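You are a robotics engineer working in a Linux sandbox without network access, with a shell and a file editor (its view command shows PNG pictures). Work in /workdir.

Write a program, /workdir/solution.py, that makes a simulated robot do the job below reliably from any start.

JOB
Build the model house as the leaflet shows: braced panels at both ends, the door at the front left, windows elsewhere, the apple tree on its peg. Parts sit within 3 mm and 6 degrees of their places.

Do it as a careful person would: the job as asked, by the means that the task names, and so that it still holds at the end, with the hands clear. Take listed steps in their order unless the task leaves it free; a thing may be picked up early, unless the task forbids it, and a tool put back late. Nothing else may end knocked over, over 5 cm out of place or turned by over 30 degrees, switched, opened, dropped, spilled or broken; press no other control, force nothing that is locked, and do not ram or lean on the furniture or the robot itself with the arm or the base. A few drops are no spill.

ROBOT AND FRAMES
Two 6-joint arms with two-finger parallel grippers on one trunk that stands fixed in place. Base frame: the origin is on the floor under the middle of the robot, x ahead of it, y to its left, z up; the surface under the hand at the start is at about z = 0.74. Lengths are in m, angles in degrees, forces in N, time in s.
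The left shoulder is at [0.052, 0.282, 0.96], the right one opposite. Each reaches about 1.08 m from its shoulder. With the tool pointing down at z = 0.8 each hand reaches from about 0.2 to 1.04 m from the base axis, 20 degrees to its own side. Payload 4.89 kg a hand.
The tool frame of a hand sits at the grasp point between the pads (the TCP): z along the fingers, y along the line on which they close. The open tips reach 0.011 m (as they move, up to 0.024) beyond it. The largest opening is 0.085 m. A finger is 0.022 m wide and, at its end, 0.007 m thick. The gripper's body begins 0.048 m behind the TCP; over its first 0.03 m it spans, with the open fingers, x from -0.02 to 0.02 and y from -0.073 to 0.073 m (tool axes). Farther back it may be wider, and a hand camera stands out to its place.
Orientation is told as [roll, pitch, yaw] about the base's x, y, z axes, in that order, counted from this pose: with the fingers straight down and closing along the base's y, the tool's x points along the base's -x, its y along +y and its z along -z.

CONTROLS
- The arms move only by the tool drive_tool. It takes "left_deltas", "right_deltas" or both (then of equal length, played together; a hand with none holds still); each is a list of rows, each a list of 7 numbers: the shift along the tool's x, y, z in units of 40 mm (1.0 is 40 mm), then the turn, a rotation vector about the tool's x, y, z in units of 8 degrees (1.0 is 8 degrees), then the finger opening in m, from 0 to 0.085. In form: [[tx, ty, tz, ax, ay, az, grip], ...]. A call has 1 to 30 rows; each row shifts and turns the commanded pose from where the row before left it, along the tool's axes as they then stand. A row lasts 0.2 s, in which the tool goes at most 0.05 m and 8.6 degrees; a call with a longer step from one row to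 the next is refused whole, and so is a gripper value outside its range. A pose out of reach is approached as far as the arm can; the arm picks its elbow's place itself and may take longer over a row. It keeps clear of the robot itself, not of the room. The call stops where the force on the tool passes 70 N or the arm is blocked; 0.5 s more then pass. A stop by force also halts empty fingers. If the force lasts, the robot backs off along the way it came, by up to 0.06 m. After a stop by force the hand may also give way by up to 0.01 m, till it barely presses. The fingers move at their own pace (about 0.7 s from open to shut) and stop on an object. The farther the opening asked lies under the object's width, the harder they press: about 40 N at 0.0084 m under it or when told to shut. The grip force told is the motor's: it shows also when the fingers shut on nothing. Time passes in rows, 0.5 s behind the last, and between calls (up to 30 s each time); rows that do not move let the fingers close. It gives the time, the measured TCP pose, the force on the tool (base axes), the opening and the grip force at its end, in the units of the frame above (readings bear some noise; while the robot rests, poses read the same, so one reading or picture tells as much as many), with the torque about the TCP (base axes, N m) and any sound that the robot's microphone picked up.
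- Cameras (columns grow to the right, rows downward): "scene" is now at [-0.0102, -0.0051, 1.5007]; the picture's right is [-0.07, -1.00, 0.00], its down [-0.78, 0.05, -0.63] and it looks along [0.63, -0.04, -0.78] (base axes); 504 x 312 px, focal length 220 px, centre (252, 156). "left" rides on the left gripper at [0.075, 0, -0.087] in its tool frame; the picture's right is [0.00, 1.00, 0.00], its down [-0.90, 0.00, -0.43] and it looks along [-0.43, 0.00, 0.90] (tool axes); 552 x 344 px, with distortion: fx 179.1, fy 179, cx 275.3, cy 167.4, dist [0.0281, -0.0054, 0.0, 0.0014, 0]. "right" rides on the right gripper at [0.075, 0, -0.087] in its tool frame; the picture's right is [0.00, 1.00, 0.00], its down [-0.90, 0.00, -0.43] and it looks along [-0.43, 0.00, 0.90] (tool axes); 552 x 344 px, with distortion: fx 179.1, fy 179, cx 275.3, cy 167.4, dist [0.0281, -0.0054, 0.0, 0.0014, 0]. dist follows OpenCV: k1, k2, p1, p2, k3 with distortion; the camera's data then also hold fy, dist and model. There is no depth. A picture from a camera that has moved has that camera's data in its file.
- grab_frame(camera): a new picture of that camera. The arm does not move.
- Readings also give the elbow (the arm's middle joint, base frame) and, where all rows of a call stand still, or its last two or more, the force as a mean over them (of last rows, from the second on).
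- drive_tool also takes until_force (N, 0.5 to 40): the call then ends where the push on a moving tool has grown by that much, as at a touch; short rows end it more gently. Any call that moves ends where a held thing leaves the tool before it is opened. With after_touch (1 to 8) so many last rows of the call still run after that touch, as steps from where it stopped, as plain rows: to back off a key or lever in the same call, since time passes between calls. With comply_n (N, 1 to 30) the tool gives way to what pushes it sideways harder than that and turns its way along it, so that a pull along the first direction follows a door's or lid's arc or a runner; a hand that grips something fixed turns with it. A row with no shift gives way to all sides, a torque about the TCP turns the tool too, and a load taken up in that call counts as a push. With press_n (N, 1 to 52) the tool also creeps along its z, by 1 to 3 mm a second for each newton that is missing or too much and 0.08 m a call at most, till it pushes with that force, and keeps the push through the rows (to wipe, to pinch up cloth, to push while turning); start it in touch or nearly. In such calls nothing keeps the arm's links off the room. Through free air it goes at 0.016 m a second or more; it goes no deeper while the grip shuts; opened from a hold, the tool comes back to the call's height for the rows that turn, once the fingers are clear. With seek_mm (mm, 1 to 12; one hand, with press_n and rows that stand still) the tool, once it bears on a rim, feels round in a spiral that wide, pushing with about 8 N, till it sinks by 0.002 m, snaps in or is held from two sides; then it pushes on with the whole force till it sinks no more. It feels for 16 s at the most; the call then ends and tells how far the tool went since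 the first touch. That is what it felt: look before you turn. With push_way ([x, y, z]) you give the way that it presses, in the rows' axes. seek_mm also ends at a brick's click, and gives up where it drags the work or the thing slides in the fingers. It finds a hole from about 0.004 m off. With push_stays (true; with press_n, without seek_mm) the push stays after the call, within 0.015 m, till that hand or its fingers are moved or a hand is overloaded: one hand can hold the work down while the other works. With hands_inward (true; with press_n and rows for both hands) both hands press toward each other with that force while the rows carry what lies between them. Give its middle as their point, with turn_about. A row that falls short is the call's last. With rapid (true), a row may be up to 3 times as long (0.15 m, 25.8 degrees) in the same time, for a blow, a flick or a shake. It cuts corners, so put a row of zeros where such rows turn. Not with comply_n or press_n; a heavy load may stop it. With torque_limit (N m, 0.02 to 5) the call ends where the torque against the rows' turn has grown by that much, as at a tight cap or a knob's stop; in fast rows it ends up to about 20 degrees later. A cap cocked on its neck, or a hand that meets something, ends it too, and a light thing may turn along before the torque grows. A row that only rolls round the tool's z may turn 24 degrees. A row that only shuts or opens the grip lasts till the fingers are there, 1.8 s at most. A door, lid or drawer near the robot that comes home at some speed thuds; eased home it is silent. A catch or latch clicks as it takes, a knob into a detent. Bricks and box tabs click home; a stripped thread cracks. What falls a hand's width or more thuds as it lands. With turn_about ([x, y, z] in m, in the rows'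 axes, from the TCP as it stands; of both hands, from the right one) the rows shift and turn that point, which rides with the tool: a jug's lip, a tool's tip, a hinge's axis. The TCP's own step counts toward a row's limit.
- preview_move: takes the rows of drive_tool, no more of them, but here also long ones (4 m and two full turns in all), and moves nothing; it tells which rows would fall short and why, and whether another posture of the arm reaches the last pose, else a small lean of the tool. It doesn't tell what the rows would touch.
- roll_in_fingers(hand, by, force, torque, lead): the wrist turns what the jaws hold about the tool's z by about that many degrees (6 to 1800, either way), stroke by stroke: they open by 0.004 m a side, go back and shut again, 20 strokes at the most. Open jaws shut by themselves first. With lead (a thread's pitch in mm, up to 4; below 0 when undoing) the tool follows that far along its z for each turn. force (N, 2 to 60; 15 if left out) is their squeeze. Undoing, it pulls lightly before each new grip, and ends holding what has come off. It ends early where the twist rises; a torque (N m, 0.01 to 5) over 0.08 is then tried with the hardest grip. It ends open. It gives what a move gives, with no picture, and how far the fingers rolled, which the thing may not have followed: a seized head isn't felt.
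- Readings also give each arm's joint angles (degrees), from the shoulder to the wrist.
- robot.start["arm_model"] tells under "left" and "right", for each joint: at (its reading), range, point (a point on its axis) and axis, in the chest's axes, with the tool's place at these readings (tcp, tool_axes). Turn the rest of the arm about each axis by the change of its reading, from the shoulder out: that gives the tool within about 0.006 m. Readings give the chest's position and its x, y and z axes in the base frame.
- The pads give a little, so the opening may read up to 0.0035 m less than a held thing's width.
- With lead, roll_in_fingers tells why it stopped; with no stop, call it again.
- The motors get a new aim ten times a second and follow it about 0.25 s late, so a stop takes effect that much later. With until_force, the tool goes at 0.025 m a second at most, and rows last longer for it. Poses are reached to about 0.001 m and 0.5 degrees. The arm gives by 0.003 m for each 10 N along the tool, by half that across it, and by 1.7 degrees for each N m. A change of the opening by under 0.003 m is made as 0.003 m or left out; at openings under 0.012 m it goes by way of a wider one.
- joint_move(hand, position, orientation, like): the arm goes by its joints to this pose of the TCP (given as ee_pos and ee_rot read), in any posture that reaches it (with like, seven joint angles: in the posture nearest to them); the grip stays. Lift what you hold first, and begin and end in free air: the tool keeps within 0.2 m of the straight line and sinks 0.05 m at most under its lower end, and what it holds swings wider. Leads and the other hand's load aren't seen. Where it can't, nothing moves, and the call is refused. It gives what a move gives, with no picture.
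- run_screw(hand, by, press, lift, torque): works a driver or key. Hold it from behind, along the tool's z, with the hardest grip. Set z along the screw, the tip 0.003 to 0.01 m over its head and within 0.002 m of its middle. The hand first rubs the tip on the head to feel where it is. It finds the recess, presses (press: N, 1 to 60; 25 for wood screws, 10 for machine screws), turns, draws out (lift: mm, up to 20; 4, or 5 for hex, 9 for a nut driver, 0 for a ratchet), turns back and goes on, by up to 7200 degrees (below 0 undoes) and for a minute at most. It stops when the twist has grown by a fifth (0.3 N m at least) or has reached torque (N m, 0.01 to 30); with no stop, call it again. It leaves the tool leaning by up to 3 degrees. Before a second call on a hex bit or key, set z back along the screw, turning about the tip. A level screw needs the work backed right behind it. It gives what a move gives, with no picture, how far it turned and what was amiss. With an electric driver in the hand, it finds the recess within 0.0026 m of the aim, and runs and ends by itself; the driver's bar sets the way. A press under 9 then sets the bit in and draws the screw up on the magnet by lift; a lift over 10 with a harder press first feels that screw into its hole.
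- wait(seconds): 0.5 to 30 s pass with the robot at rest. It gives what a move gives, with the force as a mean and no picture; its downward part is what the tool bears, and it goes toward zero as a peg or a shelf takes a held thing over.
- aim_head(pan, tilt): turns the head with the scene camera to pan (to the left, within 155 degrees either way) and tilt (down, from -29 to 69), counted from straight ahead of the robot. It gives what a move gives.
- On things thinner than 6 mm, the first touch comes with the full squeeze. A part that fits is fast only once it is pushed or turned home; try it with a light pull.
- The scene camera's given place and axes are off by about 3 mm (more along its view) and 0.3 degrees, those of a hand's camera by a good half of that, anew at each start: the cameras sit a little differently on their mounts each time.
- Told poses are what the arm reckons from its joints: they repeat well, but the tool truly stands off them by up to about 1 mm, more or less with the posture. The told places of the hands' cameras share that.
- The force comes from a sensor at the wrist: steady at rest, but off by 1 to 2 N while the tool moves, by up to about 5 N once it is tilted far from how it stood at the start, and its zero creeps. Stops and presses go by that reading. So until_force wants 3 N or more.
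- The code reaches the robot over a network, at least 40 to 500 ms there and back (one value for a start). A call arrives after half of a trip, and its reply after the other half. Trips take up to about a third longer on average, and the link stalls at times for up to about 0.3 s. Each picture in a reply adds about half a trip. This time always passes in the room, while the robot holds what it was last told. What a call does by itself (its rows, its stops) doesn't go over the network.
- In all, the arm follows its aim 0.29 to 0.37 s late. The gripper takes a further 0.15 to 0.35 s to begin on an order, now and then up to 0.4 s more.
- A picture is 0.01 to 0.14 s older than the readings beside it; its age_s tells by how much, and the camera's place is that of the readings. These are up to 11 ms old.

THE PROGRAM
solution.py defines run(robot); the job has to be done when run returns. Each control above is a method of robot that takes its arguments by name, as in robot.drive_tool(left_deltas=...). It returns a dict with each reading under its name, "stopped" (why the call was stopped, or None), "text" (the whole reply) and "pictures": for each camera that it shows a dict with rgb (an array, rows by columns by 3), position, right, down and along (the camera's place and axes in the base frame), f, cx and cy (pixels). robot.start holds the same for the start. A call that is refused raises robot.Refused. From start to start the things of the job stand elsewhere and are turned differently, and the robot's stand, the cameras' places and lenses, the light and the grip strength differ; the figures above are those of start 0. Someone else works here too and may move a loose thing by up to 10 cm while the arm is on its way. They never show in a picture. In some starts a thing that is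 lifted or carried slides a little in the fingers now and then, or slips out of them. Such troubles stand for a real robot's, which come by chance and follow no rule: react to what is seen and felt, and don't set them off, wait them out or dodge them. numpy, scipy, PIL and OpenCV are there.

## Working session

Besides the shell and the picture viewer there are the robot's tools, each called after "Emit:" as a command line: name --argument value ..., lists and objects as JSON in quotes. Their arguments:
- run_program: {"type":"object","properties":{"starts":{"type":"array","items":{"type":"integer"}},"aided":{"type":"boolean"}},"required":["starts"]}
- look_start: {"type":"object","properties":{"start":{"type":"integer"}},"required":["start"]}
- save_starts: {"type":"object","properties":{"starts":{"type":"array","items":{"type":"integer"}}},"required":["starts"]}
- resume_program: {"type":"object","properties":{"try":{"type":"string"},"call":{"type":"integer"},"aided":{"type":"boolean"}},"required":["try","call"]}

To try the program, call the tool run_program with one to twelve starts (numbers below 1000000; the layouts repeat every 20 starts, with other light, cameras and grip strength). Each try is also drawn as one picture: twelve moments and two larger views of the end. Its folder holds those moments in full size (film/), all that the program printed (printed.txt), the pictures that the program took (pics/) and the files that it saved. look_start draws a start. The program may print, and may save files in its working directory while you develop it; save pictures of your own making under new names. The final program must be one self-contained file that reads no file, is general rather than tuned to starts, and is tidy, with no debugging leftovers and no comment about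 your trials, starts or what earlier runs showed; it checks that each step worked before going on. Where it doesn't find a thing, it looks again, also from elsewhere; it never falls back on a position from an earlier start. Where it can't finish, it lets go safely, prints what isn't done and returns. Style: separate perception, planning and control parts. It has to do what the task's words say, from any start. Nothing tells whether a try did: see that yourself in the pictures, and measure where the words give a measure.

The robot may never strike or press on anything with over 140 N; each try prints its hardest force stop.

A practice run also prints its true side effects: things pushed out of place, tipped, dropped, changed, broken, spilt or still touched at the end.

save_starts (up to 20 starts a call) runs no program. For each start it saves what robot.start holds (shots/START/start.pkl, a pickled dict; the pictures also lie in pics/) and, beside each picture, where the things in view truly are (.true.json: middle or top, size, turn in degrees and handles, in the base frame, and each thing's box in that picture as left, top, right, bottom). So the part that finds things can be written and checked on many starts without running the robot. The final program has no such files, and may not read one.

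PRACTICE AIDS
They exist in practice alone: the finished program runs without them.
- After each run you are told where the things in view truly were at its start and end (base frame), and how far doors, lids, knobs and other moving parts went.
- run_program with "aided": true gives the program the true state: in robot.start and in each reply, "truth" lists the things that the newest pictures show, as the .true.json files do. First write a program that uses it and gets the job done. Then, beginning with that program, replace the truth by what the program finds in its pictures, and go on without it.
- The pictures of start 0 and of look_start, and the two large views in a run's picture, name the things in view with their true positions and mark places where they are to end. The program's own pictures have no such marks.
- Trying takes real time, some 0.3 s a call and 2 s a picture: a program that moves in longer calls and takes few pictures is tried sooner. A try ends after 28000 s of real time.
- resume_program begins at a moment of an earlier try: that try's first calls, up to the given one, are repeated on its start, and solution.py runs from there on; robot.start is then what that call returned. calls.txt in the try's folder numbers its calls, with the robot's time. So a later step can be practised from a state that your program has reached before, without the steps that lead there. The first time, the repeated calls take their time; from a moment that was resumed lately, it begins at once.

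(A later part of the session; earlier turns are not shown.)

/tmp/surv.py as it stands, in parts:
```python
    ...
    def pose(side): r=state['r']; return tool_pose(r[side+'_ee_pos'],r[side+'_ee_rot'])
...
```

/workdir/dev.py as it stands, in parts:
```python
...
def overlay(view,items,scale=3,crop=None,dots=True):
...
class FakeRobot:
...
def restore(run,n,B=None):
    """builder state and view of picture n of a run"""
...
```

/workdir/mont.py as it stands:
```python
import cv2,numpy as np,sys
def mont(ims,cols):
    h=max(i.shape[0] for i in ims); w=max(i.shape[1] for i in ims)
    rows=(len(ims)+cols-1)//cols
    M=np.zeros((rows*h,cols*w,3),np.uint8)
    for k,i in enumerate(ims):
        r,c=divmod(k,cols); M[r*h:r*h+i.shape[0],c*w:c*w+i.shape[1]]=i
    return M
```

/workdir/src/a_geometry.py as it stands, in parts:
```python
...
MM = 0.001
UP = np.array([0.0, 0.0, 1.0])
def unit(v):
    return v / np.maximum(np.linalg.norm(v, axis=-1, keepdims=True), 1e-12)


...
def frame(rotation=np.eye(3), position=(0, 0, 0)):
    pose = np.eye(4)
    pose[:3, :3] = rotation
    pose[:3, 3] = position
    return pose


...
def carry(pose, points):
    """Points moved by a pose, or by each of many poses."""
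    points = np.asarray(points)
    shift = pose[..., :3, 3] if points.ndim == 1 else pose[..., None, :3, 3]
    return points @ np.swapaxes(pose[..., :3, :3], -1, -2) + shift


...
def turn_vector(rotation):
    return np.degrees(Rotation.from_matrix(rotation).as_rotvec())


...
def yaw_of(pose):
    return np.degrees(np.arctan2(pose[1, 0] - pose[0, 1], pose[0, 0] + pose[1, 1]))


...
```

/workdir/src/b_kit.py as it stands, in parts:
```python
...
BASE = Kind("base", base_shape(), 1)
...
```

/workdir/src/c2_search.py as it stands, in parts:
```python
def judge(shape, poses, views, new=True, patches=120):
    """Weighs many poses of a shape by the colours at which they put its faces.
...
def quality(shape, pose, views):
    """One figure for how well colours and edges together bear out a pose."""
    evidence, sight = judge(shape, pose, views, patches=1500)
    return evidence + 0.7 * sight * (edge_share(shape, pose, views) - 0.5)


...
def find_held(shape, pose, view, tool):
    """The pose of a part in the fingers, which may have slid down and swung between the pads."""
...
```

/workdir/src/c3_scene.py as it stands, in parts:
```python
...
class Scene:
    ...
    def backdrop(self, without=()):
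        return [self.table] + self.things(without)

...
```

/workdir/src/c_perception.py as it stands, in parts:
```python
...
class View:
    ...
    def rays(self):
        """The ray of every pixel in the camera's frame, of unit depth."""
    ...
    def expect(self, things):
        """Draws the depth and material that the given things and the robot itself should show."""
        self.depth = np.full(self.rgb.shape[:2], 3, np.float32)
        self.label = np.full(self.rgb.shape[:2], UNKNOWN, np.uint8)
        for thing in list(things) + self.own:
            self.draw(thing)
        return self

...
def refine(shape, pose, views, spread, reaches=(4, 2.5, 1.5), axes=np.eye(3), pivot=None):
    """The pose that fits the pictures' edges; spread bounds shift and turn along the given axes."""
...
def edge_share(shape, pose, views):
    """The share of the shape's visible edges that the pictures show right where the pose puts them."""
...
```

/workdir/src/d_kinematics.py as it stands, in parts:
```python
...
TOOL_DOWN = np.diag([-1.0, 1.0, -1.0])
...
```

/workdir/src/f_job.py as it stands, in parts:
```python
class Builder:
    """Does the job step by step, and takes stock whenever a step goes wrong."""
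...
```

```bash
cd /workdir && cat runs/009_start2/log.txt | cut -c1-220
```

```text
  37.7 locate leaflet False p8
  37.7 locate base True p8 (424.8 40.9 740.0 y168.1 t0.0) [4.9  6.41] TRUE off [-0.5  1.4  0.5] yaw -0 tilt 0
  37.7 locate rack True p8 (680.0 -252.3 740.0 y-91.5 t0.0) [3.52 8.56] 
  37.7 locate roof True p8 (674.5 337.6 740.0 y-94.6 t0.0) [4.9  5.56] 
  37.7 locate loft floor True p8 (426.8 321.9 740.0 y41.9 t0.0) [3.65 4.61] TRUE off [-1.8  1.1  0.2] yaw 0 tilt 0
  37.7 locate gable True p8 (554.3 -426.2 740.0 y126.9 t0.0) [2.21 4.99] TRUE off [-0.3 -1.8  1.2] yaw -1 tilt 0
  37.7 locate gable True p8 (498.1 -319.1 740.0 y106.9 t0.0) [1.61 4.3 ] TRUE off [ 0.9 -0.9  1.2] yaw 0 tilt 0
  37.7 locate ridge strip True p8 (504.1 -99.3 740.0 y-18.3 t0.0) [3.11 6.31] 
  37.7 locate post True p8 (640.5 -24.5 740.0 y-35.8 t0.0) [2.98 6.28] TRUE off [-0.5  1.5  0.5] yaw -1 tilt 0
  37.7 locate post True p8 (656.4 -485.2 740.0 y-154.9 t0.0) [1.54 4.19] TRUE off [-0.4  1.2  0.5] yaw -0 tilt 0
  37.7 locate post True p8 (508.5 -227.8 740.0 y174.2 t0.0) [2.04 3.62] TRUE off [-0.5  0.8  0.5] yaw -1 tilt 0
  37.7 locate post True p8 (748.3 -385.8 740.0 y-138.4 t0.0) [1.35 4.07] TRUE off [-0.3  0.8  0.5] yaw 0 tilt 0
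  37.7 locate post True p8 (437.1 -157.6 740.0 y-171.1 t0.0) [0.9  2.24] TRUE off [-0.1  0.6  0.5] yaw 0 tilt 0
  37.7 locate post True p8 (483.7 -269.3 740.0 y164.3 t0.0) [0.98 2.29] TRUE off [0.3 0.3 0.5] yaw -1 tilt 0
  37.7 locate apple tree True p8 (681.9 -121.8 740.0 y-37.4 t0.0) [3.07 6.05] 
  37.7 locate chimney True p8 (349.2 484.4 740.0 y113.8 t0.0) [1.06 1.7 ] 
  37.7 locate chimney False p8
  91.1 locate leaflet False p16
  91.1 locate chimney False p16
 145.1 locate leaflet True p24 (895.4 -1.6 740.0 y-87.6 t0.0) [1.25 8.27] 
 145.1 locate chimney False p24
 205.2 mount 7 d[1.57 0.34 -2.42|-0.0 -0.3 0.2] (425.0 41.8 740.0 y167.8 t0.0) 0.99171362280411
 256.1 mount 7 d[0.80 0.32 -1.67|0.1 -0.1 0.1] (424.7 42.4 740.0 y168.0 t0.0) 0.9748407123019115
 281.6   follow rack True p42 d[0.50 0.07 0.00|0.0 0.0 -0.2] [2.54 3.01] e0.91 
 281.6 install 0 post right grip [ 0.  0. 60.] lean 0 call 96 real 243
 292.5   follow base True p43 d[-0.02 -0.33 0.00|0.0 0.0 -0.0] [0.71 0.97] e0.99 TRUE off [-0.5 -0.3  0.5] yaw 0 tilt 0
 296.1   follow post True p44 d[1.26 -0.19 0.00|0.0 0.0 -0.0] [0.46 0.54] e0.96 TRUE off [1.2 0.6 0.5] yaw 0 tilt 0
 305.2   held p45 d[-1.05 0.04 -0.28|-0.2 0.5 0.0] w0.0220 TRUE off [0.4 0.1 0.6] yaw 1 tilt 0
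 309.1   held p46 d[0.19 -0.09 -0.20|-0.0 -0.0 0.0] w0.0220 TRUE off [0.5 0.2 1.2] yaw 0 tilt 1
 309.1   lower h=2.3 d[-0.20 -0.27 2.31|-0.1 -0.1 -0.0] F None TRUE off [0.5 0.2 1.2] yaw 0 tilt 1
 315.6    CALL 110 stopped in row 1 (right hand): it sank and bears again, or is held from two sides; the commanded pose is now the measured one None []
 316.5   held p47 d[-1.24 0.16 -1.37|0.1 -0.4 -0.0] w0.0220 TRUE off [-1.   0.3  2.7] yaw -0 tilt 1
 319.7   held p48 d[0.04 -0.37 0.10|-0.0 -0.2 -0.0] w0.0220 TRUE off [-2.   0.   2.7] yaw -0 tilt 0
 319.7   lower h=10.8 d[-0.51 -0.44 10.75|0.0 -0.4 0.0] F None TRUE off [-2.   0.   2.7] yaw -0 tilt 0
 328.6    CALL 116 stopped in row 1 (right hand): it sank and bears again, or is held from two sides; the commanded pose is now the measured one None []
 331.0   follow post True p49 d[-0.12 0.17 0.27|0.1 -0.2 0.5] [0.47 0.5 ] e0.95 TRUE off [-0.4  0.5  3.2] yaw 1 tilt 0
 331.0 install 1 post right grip [ 0.  0. 60.] lean 0 call 119 real 293
 338.1   follow base True p50 d[0.03 0.71 0.00|0.0 0.0 -0.0] [0.86 1.15] e0.99 TRUE off [-0.4  0.3  0.5] yaw 0 tilt 0
 341.3   follow post True p51 d[-0.75 0.00 0.00|0.0 0.0 -1.5] [0.46 0.54] e0.92 TRUE off [0.1 1.1 0.5] yaw 0 tilt 0
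 350.6   held p52 d[-0.10 1.39 -1.93|-0.0 -0.3 0.0] w0.0220 TRUE off [-0.4  0.1  1.8] yaw 0 tilt 1
 353.7   held p53 d[-0.05 -0.50 0.18|-0.5 -0.0 -0.0] w0.0220 TRUE off [-0.1  0.2  2.2] yaw 0 tilt 0
 353.7   lower h=12.4 d[0.56 -0.48 12.35|-0.7 -0.1 -0.0] F None TRUE off [-0.1  0.2  2.2] yaw 0 tilt 0
 357.6    CALL 133 stopped in row 1 (right hand): it sank and bears again, or is held from two sides; the commanded pose is now the measured one None []
 360.1   follow post True p54 d[0.16 0.44 0.26|-0.2 0.0 -0.3] [0.47 0.52] e0.88 TRUE off [ 0.1 -0.3  3.2] yaw 0 tilt 0
 360.1 install 2 post right grip [ 0.  0. 60.] lean 0 call 136 real 321
 364.5   follow base True p55 d[0.30 -0.09 0.00|0.0 0.0 0.1] [0.86 1.12] e0.98 TRUE off [-0.1  0.2  0.5] yaw -0 tilt 0
 369.1   follow post True p56 d[0.22 -0.01 0.00|0.0 0.0 -0.7] [0.46 0.53] e0.92 TRUE off [-0.3  0.8  0.5] yaw -1 tilt 0
 379.0   held p57 d[0.00 -0.23 -0.16|0.0 0.3 0.1] w0.0220 TRUE off [-0.4  0.3  0.7] yaw -0 tilt 0
 382.9   held p58 d[0.02 0.36 -0.38|0.1 0.1 0.0] w0.0220 TRUE off [0.8 0.1 1.8] yaw -0 tilt 0
 382.9   lower h=1.7 d[-0.04 -0.10 1.66|0.2 -0.0 0.1] F None TRUE off [0.8 0.1 1.8] yaw -0 tilt 0
 385.6   follow post True p59 d[0.00 -0.31 0.28|0.1 0.0 -0.0] [0.47 0.51] e0.87 TRUE off [-0.2 -0.1  3.2] yaw -0 tilt 0
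 385.6 install 3 post right grip [ 0.  0. 60.] lean 0 call 152 real 345
 390.7   follow base True p60 d[-0.07 -0.54 0.00|0.0 0.0 -0.0] [0.91 1.25] e0.99 TRUE off [-0.2 -0.3  0.5] yaw -0 tilt 0
 395.5   follow post True p61 d[0.12 0.85 0.00|0.0 0.0 -0.9] [0.44 0.53] e0.92 TRUE off [0.6 1.1 0.5] yaw -0 tilt 0
 405.5   held p62 d[0.14 -0.96 -2.11|0.4 -0.1 -0.0] w0.0220 TRUE off [ 0.5 -1.2  2.3] yaw 0 tilt 0
 409.1   held p63 d[0.20 -0.15 -0.15|-0.0 -0.0 -0.0] w0.0220 TRUE off [ 0.1 -1.4  2.3] yaw -0 tilt 0
 409.1   lower h=4.2 d[-0.25 -0.53 4.15|-0.2 0.2 0.1] F None TRUE off [ 0.1 -1.4  2.3] yaw -0 tilt 0
 426.9    CALL 166 None None []
 429.8   follow post True p64 d[-0.46 -0.43 0.23|0.1 0.2 -0.2] [0.46 0.51] e0.91 TRUE off [-0.1 -0.5  3.3] yaw 0 tilt 0
 429.8 install 4 post right grip [ 0.  0. 60.] lean 0 call 169 real 386
 435.1   follow base True p65 d[0.08 0.38 0.00|0.0 0.0 -0.0] [0.99 1.28] e0.99 TRUE off [-0.1  0.   0.5] yaw -0 tilt 0
 440.0   follow post True p66 d[0.57 -0.62 0.00|0.0 0.0 -0.1] [0.49 0.54] e0.94 TRUE off [0.5 0.7 0.5] yaw 1 tilt 0
 451.3   held p67 d[-1.07 -0.36 -2.26|-0.2 -0.2 -0.1] w0.0220 TRUE off [ 0.1 -0.7  1.4] yaw 0 tilt 0
 454.1   held p68 d[0.33 0.08 -0.26|-0.0 -0.2 -0.0] w0.0220 TRUE off [ 0.1 -0.4  1.9] yaw -0 tilt 0
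 454.1   lower h=11.6 d[-0.13 0.87 11.59|0.2 0.0 0.2] F None TRUE off [ 0.1 -0.4  1.9] yaw -0 tilt 0
 457.8    CALL 183 stopped in row 1 (right hand): it sank and bears again, or is held from two sides; the commanded pose is now the measured one None []
 460.3   follow post True p69 d[-0.42 0.32 0.23|-0.0 -0.2 -0.2] [0.47 0.52] e0.94 TRUE off [ 0.3 -0.9  3.3] yaw 0 tilt 0
 460.3 install 5 post right grip [ 0.  0. 60.] lean 0 call 186 real 410
 465.0   follow base True p70 d[-0.22 -0.12 0.00|0.0 0.0 0.1] [0.99 1.21] e0.98 TRUE off [-0.3 -0.   0.5] yaw -0 tilt 0
 471.3   follow post True p71 d[0.51 -0.65 0.00|0.0 0.0 -0.3] [0.46 0.54] e0.94 TRUE off [0.3 0.8 0.5] yaw 0 tilt 0
 483.2   held p72 d[-1.35 -0.23 0.12|0.2 0.6 0.0] w0.0220 TRUE off [ 0.1  0.7 -0.2] yaw -0 tilt 1
 486.9   held p73 d[0.22 0.08 0.15|-0.1 -0.3 -0.0] w0.0220 TRUE off [0.8 1.  0.5] yaw -0 tilt 1
 486.9   lower h=3.0 d[0.36 0.32 2.96|0.1 -0.2 0.0] F None TRUE off [0.8 1.  0.5] yaw -0 tilt 1
 504.6    CALL 200 None None []
 505.5 Traceback (most recent call last):
  File "solution.py", line 1784, in _
    try: o(robot)
         ~^^^^^^^
  File "solution.py", line 1715, in run
    Builder(robot).build()
    ~~~~~~~~~~~~~~~~~~~~^^
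  File "solution.py", line 1702, in build
    self.install(seat, part, move)
    ~~~~~~~~~~~~^^^^^^^^^^^^^^^^^^
  File "solution.py", line 1735, in w
    def w(*a, **k): return f(orig, *a, **k)
                           ~^^^^^^^^^^^^^^^
  File "solution.py", line 1781, in _
    log('install', SEATS.index(seat), part.kind.name, move.arm.side, 'grip', move.grip.pose[:3, 3] * 1000, 'lean %.0f' % lean_of(part.pose @ move.grip.pose), 'call', _st.get('calls'), 'real %.0f' % (time.time() - _st['t0
                                                                                                                                                                                                                            
  File "solution.py", line 1684, in install
    arm.go(raised(arm.pose, seat.entry + self.HOVER - height))
    ~~~~~~^^^^^^^^^^^^^^^^^^^^^^^^^^^^^^^^^^^^^^^^^^^^^^^^^^^^
  File "solution.py", line 1511, in go
    raise Mishap(f"the {self.side} hand did not get where it was sent", self.load)
<run_path>.Mishap: ('the right hand did not get where it was sent', <<run_path>.Thing object at 0x7f91513f0050>)
```

View /workdir/runs/009_start2/film.png

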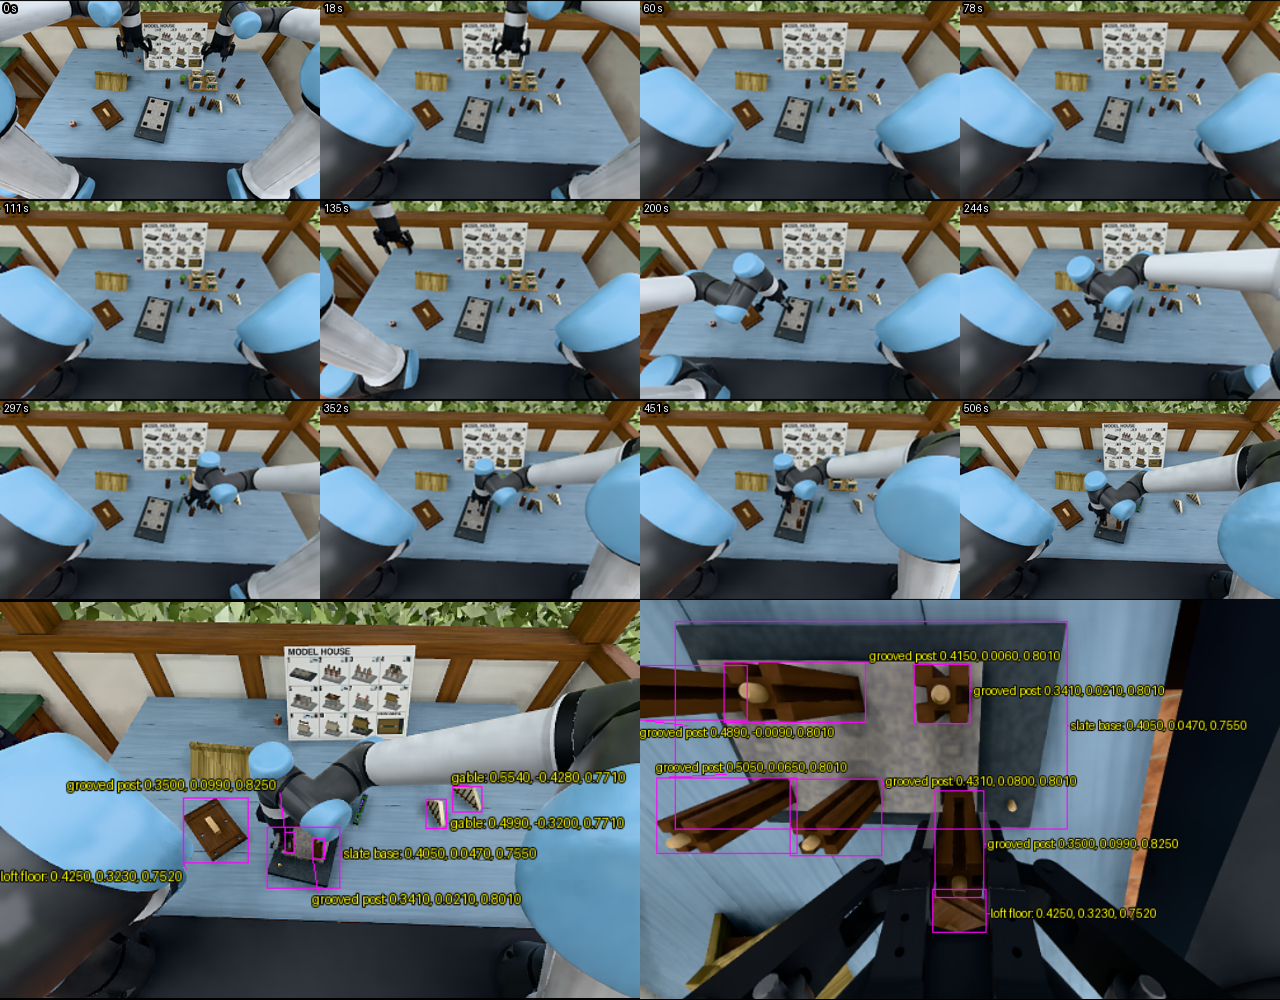

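```bash
cd /workdir && tail -4 runs/009_start2/calls.txt | cut -c1-600; ls runs/009_start2 | head -5; cat > t1.py <<'E'
from dev import *
B=Builder(FakeRobot(2)); sc=B.scene
restore('009',25,B)
vs=[restore('009',n) for n in range(1,9)]
ims=[]
for v in vs:
    v.expect(sc.backdrop()); im=v.rgb[:,:,::-1].astype(np.uint8).copy()
    e=cv2.Canny(v.label*15,5,10)>0; im[e]=(0,0,255); ims.append(im)
cv2.imwrite('v/a.png',np.vstack([np.hstack([ims[1],ims[2]]),np.hstack([ims[5],ims[6]])]))
print(sc.table.pose[:3,3],sc.table.shape.high,yaw_of(sc.table.pose))
E
python t1.py
```

```text
198 486.9 s drive_tool
199 487.0 s grab_frame
200 504.6 s drive_tool
201 505.5 s drive_tool
calls.txt
film
film.png
log.txt
p001.pkl
[0.61 0.   0.74] [0.74 0.42 0.  ] 90.0
```

View /workdir/v/a.png

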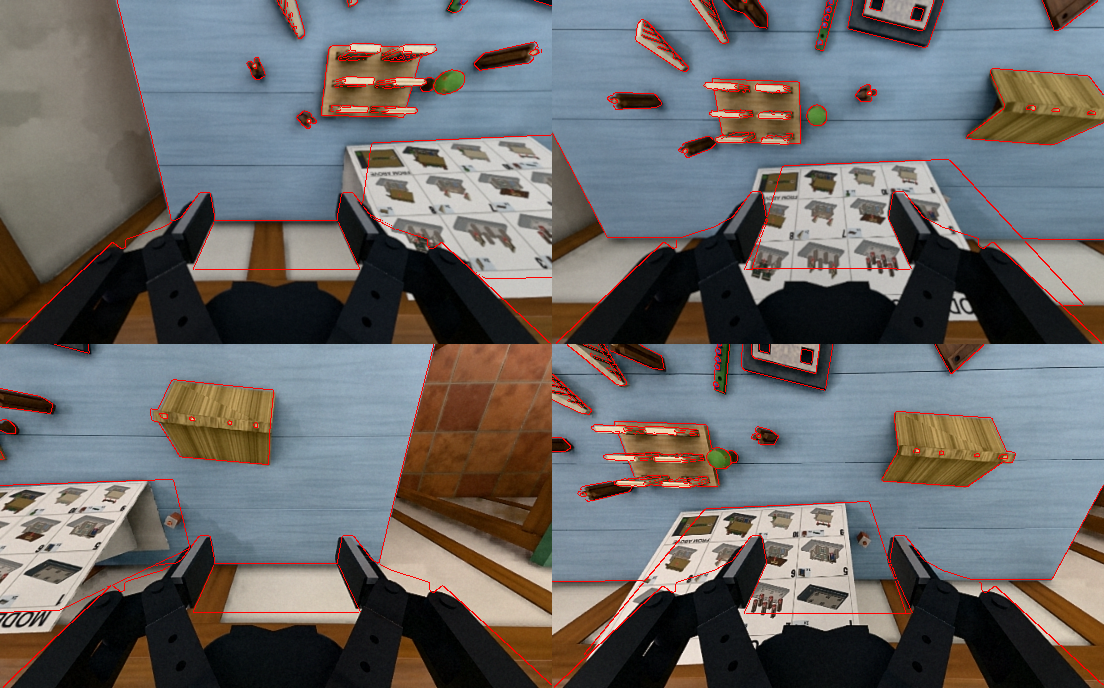

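```bash
cd /workdir && cat > t1.py <<'E'
from dev import *
ims=[]
for n,(x0,y0) in ((2,(300,130)),(6,(0,130)),(7,(20,130)),(3,(160,130))):
    v=restore('009',n); im=v.rgb[:,:,::-1].astype(np.uint8)[y0:y0+210,x0:x0+250]
    im=cv2.resize(im,None,fx=2.6,fy=2.6,interpolation=cv2.INTER_CUBIC)
    for x in range((x0+19)//20*20,x0+250,20): cv2.putText(im,str(x),(int((x-x0+.5)*2.6)-10,10),0,.35,(0,0,255)); cv2.line(im,(int((x-x0+.5)*2.6),12),(int((x-x0+.5)*2.6),18),(0,0,255))
    for y in range(y0+10,y0+210,20): cv2.putText(im,str(y),(0,int((y-y0+.5)*2.6)+3),0,.35,(0,0,255))
    ims.append(im)
cv2.imwrite('v/a.png',np.vstack([np.hstack(ims[:2]),np.hstack(ims[2:])]))
E
python t1.py; python - <<'E'
import cv2
a=cv2.imread('/workdir/shots/2/pics/000_scene.png'); print(a.shape)
cv2.imwrite('/workdir/v/b.png',cv2.resize(a[20:140,200:350],None,fx=6,fy=6,interpolation=cv2.INTER_CUBIC))
E
```

```text
(312, 504, 3)
```

View /workdir/v/a.png

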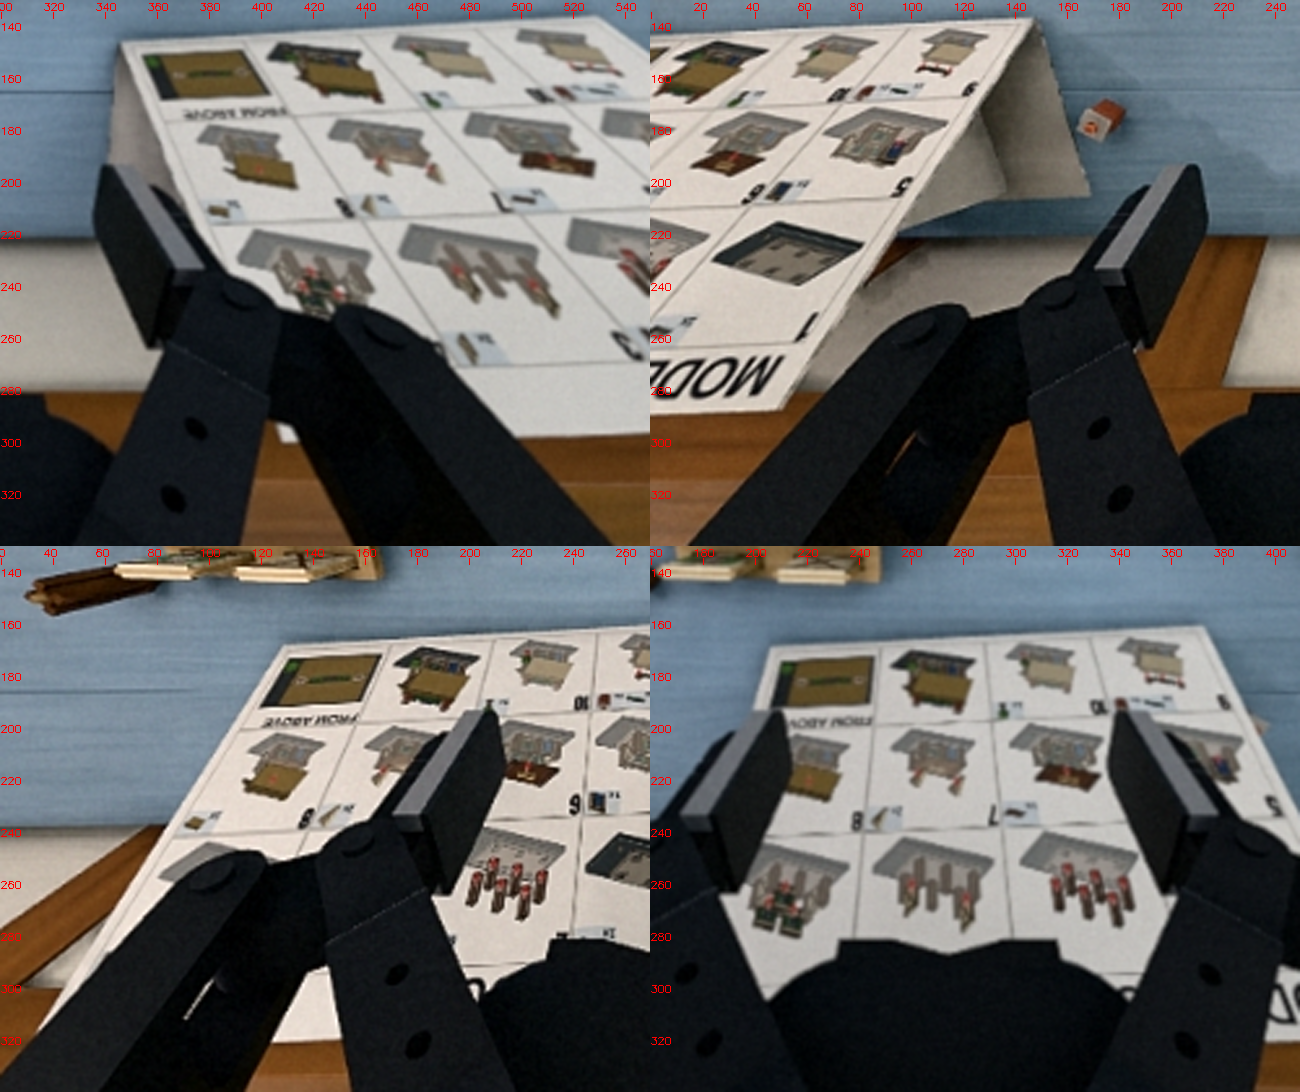

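```bash
cd /workdir && cat > t1.py <<'E'
from dev import *
B=Builder(FakeRobot(2)); restore('009',60,B)
def ray(n,px):
    v=restore('009',n); v.pose=v.told@B.arms[v.arm].mount
    r=cv2.remap(v.rays(),np.float32([[px]]),None,cv2.INTER_LINEAR)[0,0]; return v.pose[:3,3],unit(v.pose[:3,:3]@r)
def tri(*L):
    A=0;b=0
    for n,px in L:
        o,d=ray(n,px); P=np.eye(3)-np.outer(d,d); A=A+P; b=b+P@o
    return np.linalg.solve(A,b)
def onz(n,px,z):
    o,d=ray(n,px); return o+d*(z-o[2])/d[2]
np.set_printoptions(precision=4)
a=tri((2,(346.5,145.5)),(7,(128,167.5)),(3,(206,168))); b=tri((2,(529,135.5)),(6,(147,136)),(3,(372,160)))
print(a,b,np.linalg.norm(a-b)); t=tri((2,(408,299.5)),(7,(30,321))); print(t)
u=unit(b-a); w=np.cross(u,UP); f=lambda p:((p-a)@u,(p-a)@w,p[2]-.74)
print(np.array(f(t)),np.array(f(onz(6,(50.5,286),t[2]))),np.array(f(onz(6,(168.5,204.5),.742))),np.array(f(onz(6,(136.5,203),.742))))
E
python t1.py
```

```text
[ 0.813  -0.2761  0.7468] [0.7923 0.1419 0.744 ] 0.41852037004953196
[ 0.964  -0.2717  1.0022]
[-0.0047  0.1511  0.2622] [0.4182 0.1515 0.2622] [0.4187 0.1909 0.002 ] [0.3331 0.1811 0.002 ]
```

```bash
cd /workdir && cat > t1.py <<'E'
from dev import *
B=Builder(FakeRobot(2)); sc=B.scene; ims=[]
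def dt(tool,a,b,pt):
    return np.concatenate([tool[:3,:3].T@(carry(b,pt)-carry(a,pt))*1000,tool[:3,:3].T@turn_vector(b[:3,:3]@a[:3,:3].T)])
for n in (45,52,57,62,67,72):
    v=restore('009',n,B); arm=B.arms[v.arm]; v.expect(sc.backdrop([arm.load])); sh=arm.load.shape; pose=arm.pose@arm.hold; tool=arm.pose
    axes, pads = tool[:3, :3], carry(tool, [0, 0, 0.008])
    for sp,re in (([0.4 * MM, 0.25 * MM, 0.4 * MM, 0.2, 0.4, 0.2],(2,1.5)),([0.8 * MM, 0.25 * MM, 0.5 * MM, 0.2, 0.4, 0.2],(3,2,1.5)),([MM, 0.25 * MM, 2 * MM, 0.2, 2, 0.2], (3, 2, 1.5))):
        p,f=refine(sh,pose,[v],sp,re,axes,pads); print(n,dt(tool,pose,p,np.zeros(3)),'%.2f %d q%.2f e%.2f'%(f.matched,f.count,quality(sh,p,[v]),edge_share(sh,p,[v])),np.array(judge(sh,p,[v],patches=1500)))
    p=find_held(sh,pose,v,tool); print('   ->',dt(tool,pose,p,np.zeros(3)),quality(sh,p,[v]))
    ims.append(overlay(v,[(sh,pose)],5,None)[140*5:300*5,235*5:320*5])
cv2.imwrite('v/a.png',np.hstack(ims[:4]))
E
python t1.py
```

```text
45 [-1.05 -0.04  0.28 -0.19 -0.52 -0.  ] 0.68 103 q0.67 e0.69 [0.59 0.64]
45 [-1.26 -0.04  0.71 -0.23 -0.29 -0.01] 0.71 104 q0.68 e0.71 [0.59 0.64]
45 [-1.54 -0.05  1.36 -0.21  0.05  0.01] 0.71 101 q0.70 e0.74 [0.59 0.65]
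   -> [-1.05 -0.04  0.28 -0.19 -0.52 -0.  ] 0.6731253644594779
52 [-0.82  0.11  0.57  0.24 -0.64 -0.04] 0.56 89 q0.63 e0.60 [0.58 0.64]
52 [-0.97  0.11  0.93  0.25 -0.48 -0.04] 0.59 94 q0.65 e0.64 [0.59 0.64]
52 [-1.33  0.11  1.71  0.25 -0.13 -0.04] 0.68 99 q0.69 e0.70 [0.59 0.64]
   -> [-1.39  0.1   1.93  0.25  0.03 -0.03] 0.6908354824781417
57 [-0.23  0.    0.16  0.28  0.04 -0.05] 0.68 108 q0.66 e0.72 [0.56 0.64]
57 [-0.33  0.    0.34  0.28  0.14 -0.05] 0.73 116 q0.68 e0.75 [0.56 0.64]
57 [-0.51  0.01  0.92  0.28  0.55 -0.02] 0.77 116 q0.68 e0.76 [0.56 0.65]
   -> [-0.23  0.    0.16  0.28  0.04 -0.05] 0.6563515138406695
62 [-0.36  0.05  0.71 -0.08 -0.42 -0.  ] 0.67 107 q0.65 e0.68 [0.57 0.64]
62 [-0.46  0.07  0.91 -0.09 -0.32 -0.  ] 0.68 109 q0.66 e0.69 [0.57 0.64]
62 [-0.92  0.14  2.   -0.1   0.33  0.02] 0.79 123 q0.73 e0.79 [0.59 0.65]
   -> [-0.96  0.14  2.11 -0.1   0.39  0.02] 0.7298000603914261
67 [-0.49  0.35  0.85 -0.21 -0.5   0.01] 0.66 106 q0.65 e0.69 [0.57 0.64]
67 [-0.63  0.36  1.16 -0.21 -0.36  0.03] 0.65 104 q0.66 e0.70 [0.57 0.64]
67 [-1.05  0.36  2.19 -0.18  0.18  0.07] 0.76 116 q0.72 e0.78 [0.59 0.64]
   -> [-1.07  0.36  2.26 -0.18  0.22  0.07] 0.7186446711421013
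72 [-1.35  0.23 -0.12  0.15 -0.6  -0.02] 0.54 80 q0.56 e0.59 [0.52 0.64]
72 [-1.65  0.25  0.12  0.19 -0.3  -0.01] 0.59 80 q0.57 e0.61 [0.52 0.65]
72 [-1.81  0.26  0.22  0.16 -0.66 -0.01] 0.60 81 q0.57 e0.62 [0.52 0.64]
   -> [-1.35  0.23 -0.12  0.15 -0.6  -0.02] 0.5591323321426152
```

View /workdir/v/a.png

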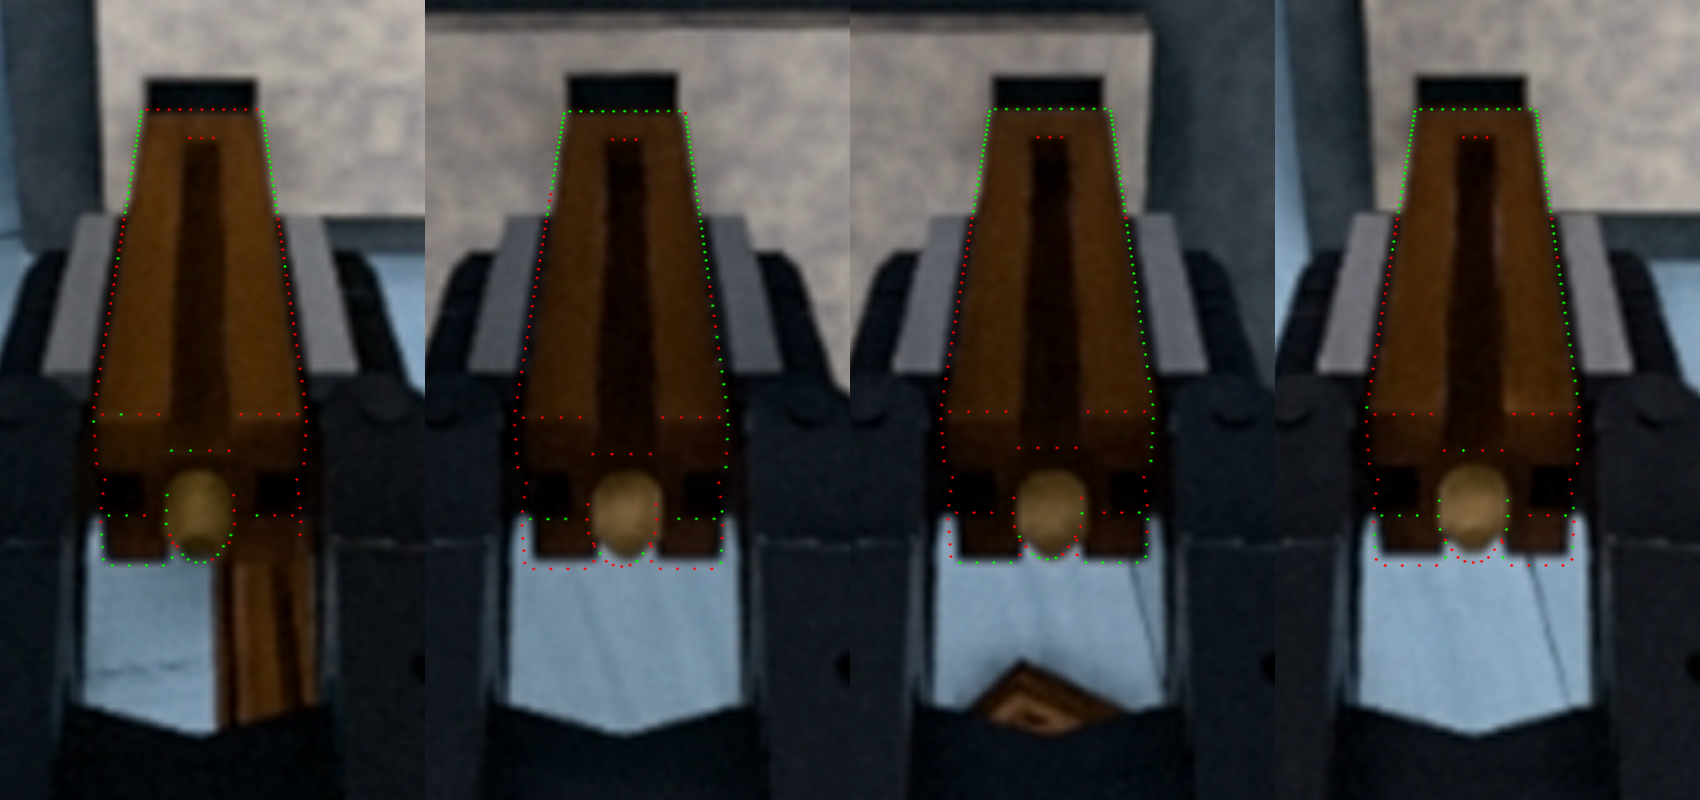

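```bash
cd /workdir && cat > t1.py <<'E'
from dev import *
B=Builder(FakeRobot(2)); sc=B.scene; ims=[]
for n in list(range(25,39))+[43,45,46,49,50,52,53,54,55,57,58,60,62,63,65,67,68,70,72]:
    v=restore('009',n,B)
    if n<39:
        B2=Builder(FakeRobot(2)); restore('009',43,B2); v.pose=v.told@B2.arms[v.arm].mount; sc.base.pose=B2.scene.base.pose
    v.expect(sc.backdrop([sc.base])); b=sc.base.pose
    o=[]
    for sp in ([2*MM,2*MM,0,0,0,2],[2*MM,2*MM,2*MM,0,0,2],[2*MM,2*MM,2*MM,.3,.3,2]):
        p,f=refine(BASE.shape,b,[v],sp,(3,2,1.5)); o.append('%s %.2f'%((p[:3,3]*1000-[424,42,740]),yaw_of(p)))
    print(n,v.arm,*o,turn_vector(p[:3,:3]@b[:3,:3].T)[:2],f.count,'yaw%.0f'%yaw_of(B.arms[v.arm].pose@frame(TOOL_DOWN)))
E
python t1.py
```

```text
25 1 [ 0.83 -0.28  0.  ] 167.79 [ 0.82 -0.28 -0.04] 167.79 [ 0.81 -0.27 -0.  ] 167.80 [-0.03 -0.06] 767 yaw178
26 1 [ 1.03 -0.14  0.  ] 167.87 [ 1.04 -0.14  0.1 ] 167.87 [ 0.96 -0.12  0.16] 167.87 [ 0.01 -0.14] 908 yaw-92
27 1 [ 0.73 -0.3   0.  ] 167.82 [ 0.73 -0.3  -0.02] 167.82 [ 0.74 -0.29 -0.05] 167.80 [-0.03 -0.08] 834 yaw-2
28 1 [ 1.03 -0.13  0.  ] 167.88 [ 1.02 -0.13 -0.04] 167.88 [ 0.96 -0.14  0.03] 167.87 [-0.17 -0.07] 891 yaw88
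29 1 [ 1.12 -0.38  0.  ] 167.80 [ 1.03 -0.45 -0.22] 167.80 [ 1.07 -0.39 -0.09] 167.83 [ 0.08 -0.09] 967 yaw-137
30 1 [ 1.  -0.2  0. ] 167.88 [ 0.97 -0.13  0.18] 167.88 [ 0.96 -0.12  0.21] 167.87 [0.03 0.04] 831 yaw-48
31 1 [ 1.16 -0.2   0.  ] 167.80 [ 1.19 -0.16 -0.12] 167.80 [ 1.17 -0.19 -0.07] 167.78 [-0.14 -0.03] 965 yaw43
32 0 [0.67 0.41 0.  ] 168.02 [0.67 0.41 0.08] 168.02 [0.63 0.43 0.12] 168.03 [ 0.11 -0.13] 870 yaw-81
33 0 [0.49 0.33 0.  ] 167.97 [0.48 0.33 0.07] 167.97 [0.49 0.32 0.1 ] 167.97 [-0.05  0.06] 833 yaw8
34 0 [0.59 0.36 0.  ] 168.00 [ 0.59  0.37 -0.06] 168.00 [0.54 0.35 0.01] 167.99 [-0.21 -0.06] 836 yaw98
35 0 [0.72 0.34 0.  ] 167.97 [0.73 0.34 0.02] 167.97 [0.69 0.37 0.14] 167.98 [-0.05 -0.2 ] 772 yaw-172
36 0 [ 0.97 -0.    0.  ] 168.02 [0.94 0.08 0.19] 168.02 [0.93 0.08 0.19] 168.00 [-0.01  0.07] 845 yaw-37
37 0 [0.75 0.49 0.  ] 167.97 [ 0.85  0.63 -0.38] 167.96 [ 0.8   0.56 -0.28] 167.94 [-0.2  -0.01] 1063 yaw53
38 0 [0.65 0.38 0.  ] 168.07 [0.65 0.37 0.02] 168.07 [0.63 0.24 0.35] 167.98 [-0.2  -0.25] 796 yaw143
43 0 [0.74 0.67 0.  ] 167.98 [0.53 0.62 0.37] 167.97 [0.48 0.61 0.47] 167.95 [-0.16 -0.  ] 543 yaw-12
45 0 [0.7  0.68 0.  ] 167.89 [0.6  0.64 0.17] 167.89 [0.58 0.64 0.22] 167.88 [-0.08 -0.01] 458 yaw-12
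46 0 [0.84 0.77 0.  ] 167.91 [0.82 0.77 0.04] 167.91 [0.89 0.75 0.01] 167.95 [0.08 0.07] 423 yaw-12
49 0 [0.45 0.59 0.  ] 167.95 [0.32 0.56 0.25] 167.95 [0.29 0.55 0.34] 167.93 [-0.14 -0.01] 512 yaw-11
50 0 [ 0.57 -0.01  0.  ] 167.95 [ 0.49  0.08 -0.17] 167.96 [ 0.48  0.03 -0.07] 167.95 [-0.15 -0.04] 719 yaw78
52 0 [0.62 0.29 0.  ] 167.93 [ 0.6   0.31 -0.04] 167.93 [0.55 0.25 0.01] 167.94 [-0.18 -0.03] 508 yaw78
53 0 [0.49 0.33 0.  ] 167.90 [0.54 0.3  0.08] 167.90 [0.48 0.29 0.1 ] 167.90 [-0.07 -0.04] 512 yaw78
54 0 [ 0.7  -0.15  0.  ] 168.01 [ 0.66 -0.06 -0.2 ] 168.01 [ 0.67 -0.1  -0.15] 168.02 [-0.18  0.03] 678 yaw78
55 0 [0.29 0.14 0.  ] 168.07 [ 0.4   0.25 -0.32] 168.00 [ 0.33  0.29 -0.34] 167.96 [-0.08 -0.14] 789 yaw78
57 0 [0.59 0.29 0.  ] 167.95 [0.59 0.28 0.02] 167.95 [ 0.45  0.24 -0.07] 167.92 [-0.24 -0.18] 513 yaw78
58 0 [0.25 0.27 0.  ] 167.92 [ 0.31  0.35 -0.31] 167.90 [ 0.22  0.34 -0.33] 167.86 [-0.14 -0.14] 589 yaw78
60 0 [0.47 0.65 0.  ] 168.03 [0.54 0.62 0.18] 168.02 [0.58 0.62 0.1 ] 168.03 [-0.16  0.2 ] 830 yaw78
62 0 [0.35 0.72 0.  ] 168.03 [0.36 0.71 0.04] 168.03 [ 0.35  0.71 -0.01] 168.03 [-0.07  0.16] 707 yaw78
63 0 [0.5  0.48 0.  ] 168.04 [0.56 0.49 0.25] 168.05 [0.57 0.47 0.24] 168.03 [-0.15  0.18] 645 yaw78
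65 0 [0.31 0.3  0.  ] 168.01 [ 0.26  0.31 -0.14] 168.01 [ 0.22  0.31 -0.02] 168.01 [-0.22 -0.05] 751 yaw78
67 0 [0.34 0.47 0.  ] 168.02 [0.35 0.47 0.03] 168.02 [0.33 0.47 0.09] 168.02 [-0.16  0.01] 641 yaw78
68 0 [0.66 0.48 0.  ] 168.00 [ 0.6   0.46 -0.21] 168.00 [ 0.58  0.47 -0.15] 168.00 [-0.14  0.01] 637 yaw78
70 0 [0.55 0.37 0.  ] 168.08 [ 0.55  0.37 -0.08] 168.08 [ 0.5   0.37 -0.09] 168.08 [-0.09 -0.13] 700 yaw78
72 0 [0.46 0.35 0.  ] 168.05 [0.47 0.36 0.11] 168.05 [0.43 0.36 0.13] 168.05 [-0.22 -0.09] 607 yaw78
```

```bash
cd /workdir && cat dim1.py | head -70; python - <<'E'
import json
for t in json.load(open('/workdir/shots/2/pics/000_scene.true.json'))['things']: print({k:v for k,v in t.items() if k in('name','size','foot_top_z')})
E
```

```text
import dev,sys
from dev import *
M=pickle.load(open('mount0.pkl','rb'))
def fitpart(name,make,D,paths,side,P0,free=None,sp=(.004,.004,.0005,4),crop=120,sig=3.0,scale=4,others=(),reaches=(6,5,4,3,2,1.5,1.5)):
    vs=[V(p,M[side]) for p in paths]
    for v in vs: v.expect(others)
    n=len(vs)
    def pose(x): return nudged(P0,np.r_[x[0:3],0,0,x[3]],P0[:3,3])
    def place(x): return [inverse(nudged(v.pose,x[4+6*i:10+6*i],v.pose[:3,3]))@pose(x) for i,v in enumerate(vs)]
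    x,D=dimfit(make,D,vs,place,list(sp)+([.0003]*3+[.04]*3)*n,free=free,reaches=reaches,sig=sig)
    P=pose(x); print(name,P[:3,3]*1000,yaw_of(P))
    for i,v in enumerate(vs): v.pose=nudged(v.pose,x[4+6*i:10+6*i],v.pose[:3,3])
    cv2.imwrite(f'v/fit_{name}.png',mont([overlay(v,[(make(**D),P)],scale,crop) for v in vs],2 if crop*scale>400 else 4))
    return D,P
def post(h,g,ft,top,pr,pt):
    ribs=[box(x,y,(ft,top),TIMBER) for x in ((-h,-g),(g,h)) for y in ((-h,-g),(g,h))]
    return Shape([box(2*h,2*h,(0,ft),TIMBER),box(12,12,(ft,top),TIMBER),lathe([(pr,top),(pr,pt-3),(pr*.55,pt)],WOOD)]+ribs)
def gable(t,w,s,top):
    return Shape([prism((-t,t),[(-w,0),(w,0),(w,s),(0,top),(-w,s)],PLASTER)])
def loft(x,y,t,rt,px,pw,rw,py,hx,hy,ht):
    rims=[]
    for s in (-1,1):
        rims+=[box(sorted((s*(px+k*pw),s*(px+k*(pw+rw)))),2*y,(t,rt),TIMBER) for k in (-1,1)]
        rims+=[box(around(s*px,2*pw),sorted((k*py,k*y)),(t,rt),TIMBER) for k in (-1,1)]
    return Shape([box(2*x,2*y,(0,t),TIMBER),box(2*hx,2*hy,(t,ht),WOOD)]+rims)
def roof(x,ey,ez,az,bx,bw,bt,sx,sw,st,rx,rr,rt):
    sl=[prism((-x,x),[(s*ey,ez),(s*(ey-ez),0),(0,az-2*ez),(0,az)],THATCH) for s in (-1,1)]
    pegs=[box(around(s*sx,2*sw),2*sw,(bt,st),WOOD) for s in (-1,1)]+[lathe([(rr,bt),(rr,rt)],WOOD,(s*rx,0)) for s in (-1,1)]
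    return Shape(sl+[box(2*bx,2*bw,(66,bt),THATCH)]+pegs)
def ridge(x,y,t,a,b,c,r,z):
    return Shape([box(2*x,2*y,(0,t),GREEN)]+[ball((s*u,0,z),r,PURPLE) for s in(-1,1) for u in (a,b,c)],spacing=.003)
def chim(b,t,c,ct,r,pt):
    return Shape([box(2*b,2*b,(0,t),BRICK),box(2*c,2*c,(t,ct),STONE),lathe([(r,ct),(r,pt)],BRICK)],spacing=.003)
def tree(fr,ft,r,cz,cr):
    return Shape([lathe([(fr,0),(fr,ft)],TIMBER),lathe([(r,ft),(r,36)],TIMBER),ball((0,0,cz),cr,GREEN,9,18)])
if __name__=='__main__':
  for w in sys.argv[1:]:
    r4=lambda n,k=4:[f'004_start0/{n}{i}' for i in range(k)]
    if w=='post': fitpart(w,post,dict(h=11,g=3.25,ft=12,top=78,pr=3.5,pt=85),r4('post'),'right',upright(.4393,-.284,.74,-142),crop=90,free=['h','top','pr','pt'])
    if w=='gable': fitpart(w,gable,dict(t=7,w=49,s=12,top=61),r4('gable'),'right',upright(.5733,-.388,.74,-105),crop=130)
    if w=='loft': fitpart(w,loft,dict(x=90,y=55,t=7,rt=11,px=76,pw=7.5,rw=5,py=50,hx=30,hy=8,ht=25),r4('loft'),'left',upright(.557,.272,.74,-86),crop=260,scale=3)
    if w=='roof': fitpart(w,roof,dict(x=104,ey=75,ez=2,az=77,bx=104,bw=9,bt=84,sx=79,sw=3.5,st=92,rx=33,rr=2.5,rt=90),r4('roof')+['007_start0/roofopen'],'left',upright(.775,.342,.74,-113),crop=260,scale=2,sp=(.01,.01,.0005,4),reaches=(8,7,6,5,4,3,2,1.5,1.5))
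    if w=='ridge': fitpart(w,ridge,dict(x=55,y=8,t=9,a=6,b=18,c=48,r=4.5,z=18),r4('ridge')+[f'007_start0/ridge{i}' for i in range(4)],'right',upright(.385,-.064,.74,-12),crop=150,scale=2)
    if w=='chim': fitpart(w,chim,dict(b=10.5,t=29,c=12.2,ct=33,r=4.5,pt=40),r4('chim')+['007_start0/chimopen'],'left',upright(.453,.275,.74,-10),crop=80)
    if w=='tree': fitpart(w,tree,dict(fr=12,ft=5,r=6,cz=51,cr=19),[f'007_start0/tree{i}' for i in range(3)]+['007_start0/treeopen'],'right',upright(.771,-.091,.74,0),crop=100)
{'name': 'slate base', 'size': [0.265, 0.16, 0.03], 'foot_top_z': [0.74, 0.77]}
{'name': 'grooved post', 'size': [0.022, 0.022, 0.085], 'foot_top_z': [0.74, 0.825]}
{'name': 'grooved post', 'size': [0.022, 0.022, 0.085], 'foot_top_z': [0.74, 0.825]}
{'name': 'grooved post', 'size': [0.022, 0.022, 0.085], 'foot_top_z': [0.74, 0.825]}
{'name': 'grooved post', 'size': [0.022, 0.022, 0.085], 'foot_top_z': [0.74, 0.825]}
{'name': 'grooved post', 'size': [0.022, 0.022, 0.085], 'foot_top_z': [0.74, 0.825]}
{'name': 'grooved post', 'size': [0.022, 0.022, 0.085], 'foot_top_z': [0.74, 0.825]}
{'name': 'braced panel', 'size': [0.061, 0.012, 0.066], 'foot_top_z': [0.746, 0.812]}
{'name': 'braced panel', 'size': [0.061, 0.012, 0.066], 'foot_top_z': [0.746, 0.812]}
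{'name': 'window panel', 'size': [0.061, 0.012, 0.066], 'foot_top_z': [0.746, 0.812]}
{'name': 'window panel', 'size': [0.061, 0.012, 0.066], 'foot_top_z': [0.746, 0.812]}
{'name': 'window panel', 'size': [0.061, 0.012, 0.066], 'foot_top_z': [0.746, 0.812]}
{'name': 'door panel', 'size': [0.061, 0.012, 0.066], 'foot_top_z': [0.746, 0.812]}
{'name': 'loft floor', 'size': [0.18, 0.11, 0.025], 'foot_top_z': [0.74, 0.765]}
{'name': 'gable', 'size': [0.014, 0.098, 0.061], 'foot_top_z': [0.74, 0.801]}
{'name': 'gable', 'size': [0.014, 0.098, 0.061], 'foot_top_z': [0.74, 0.801]}
```

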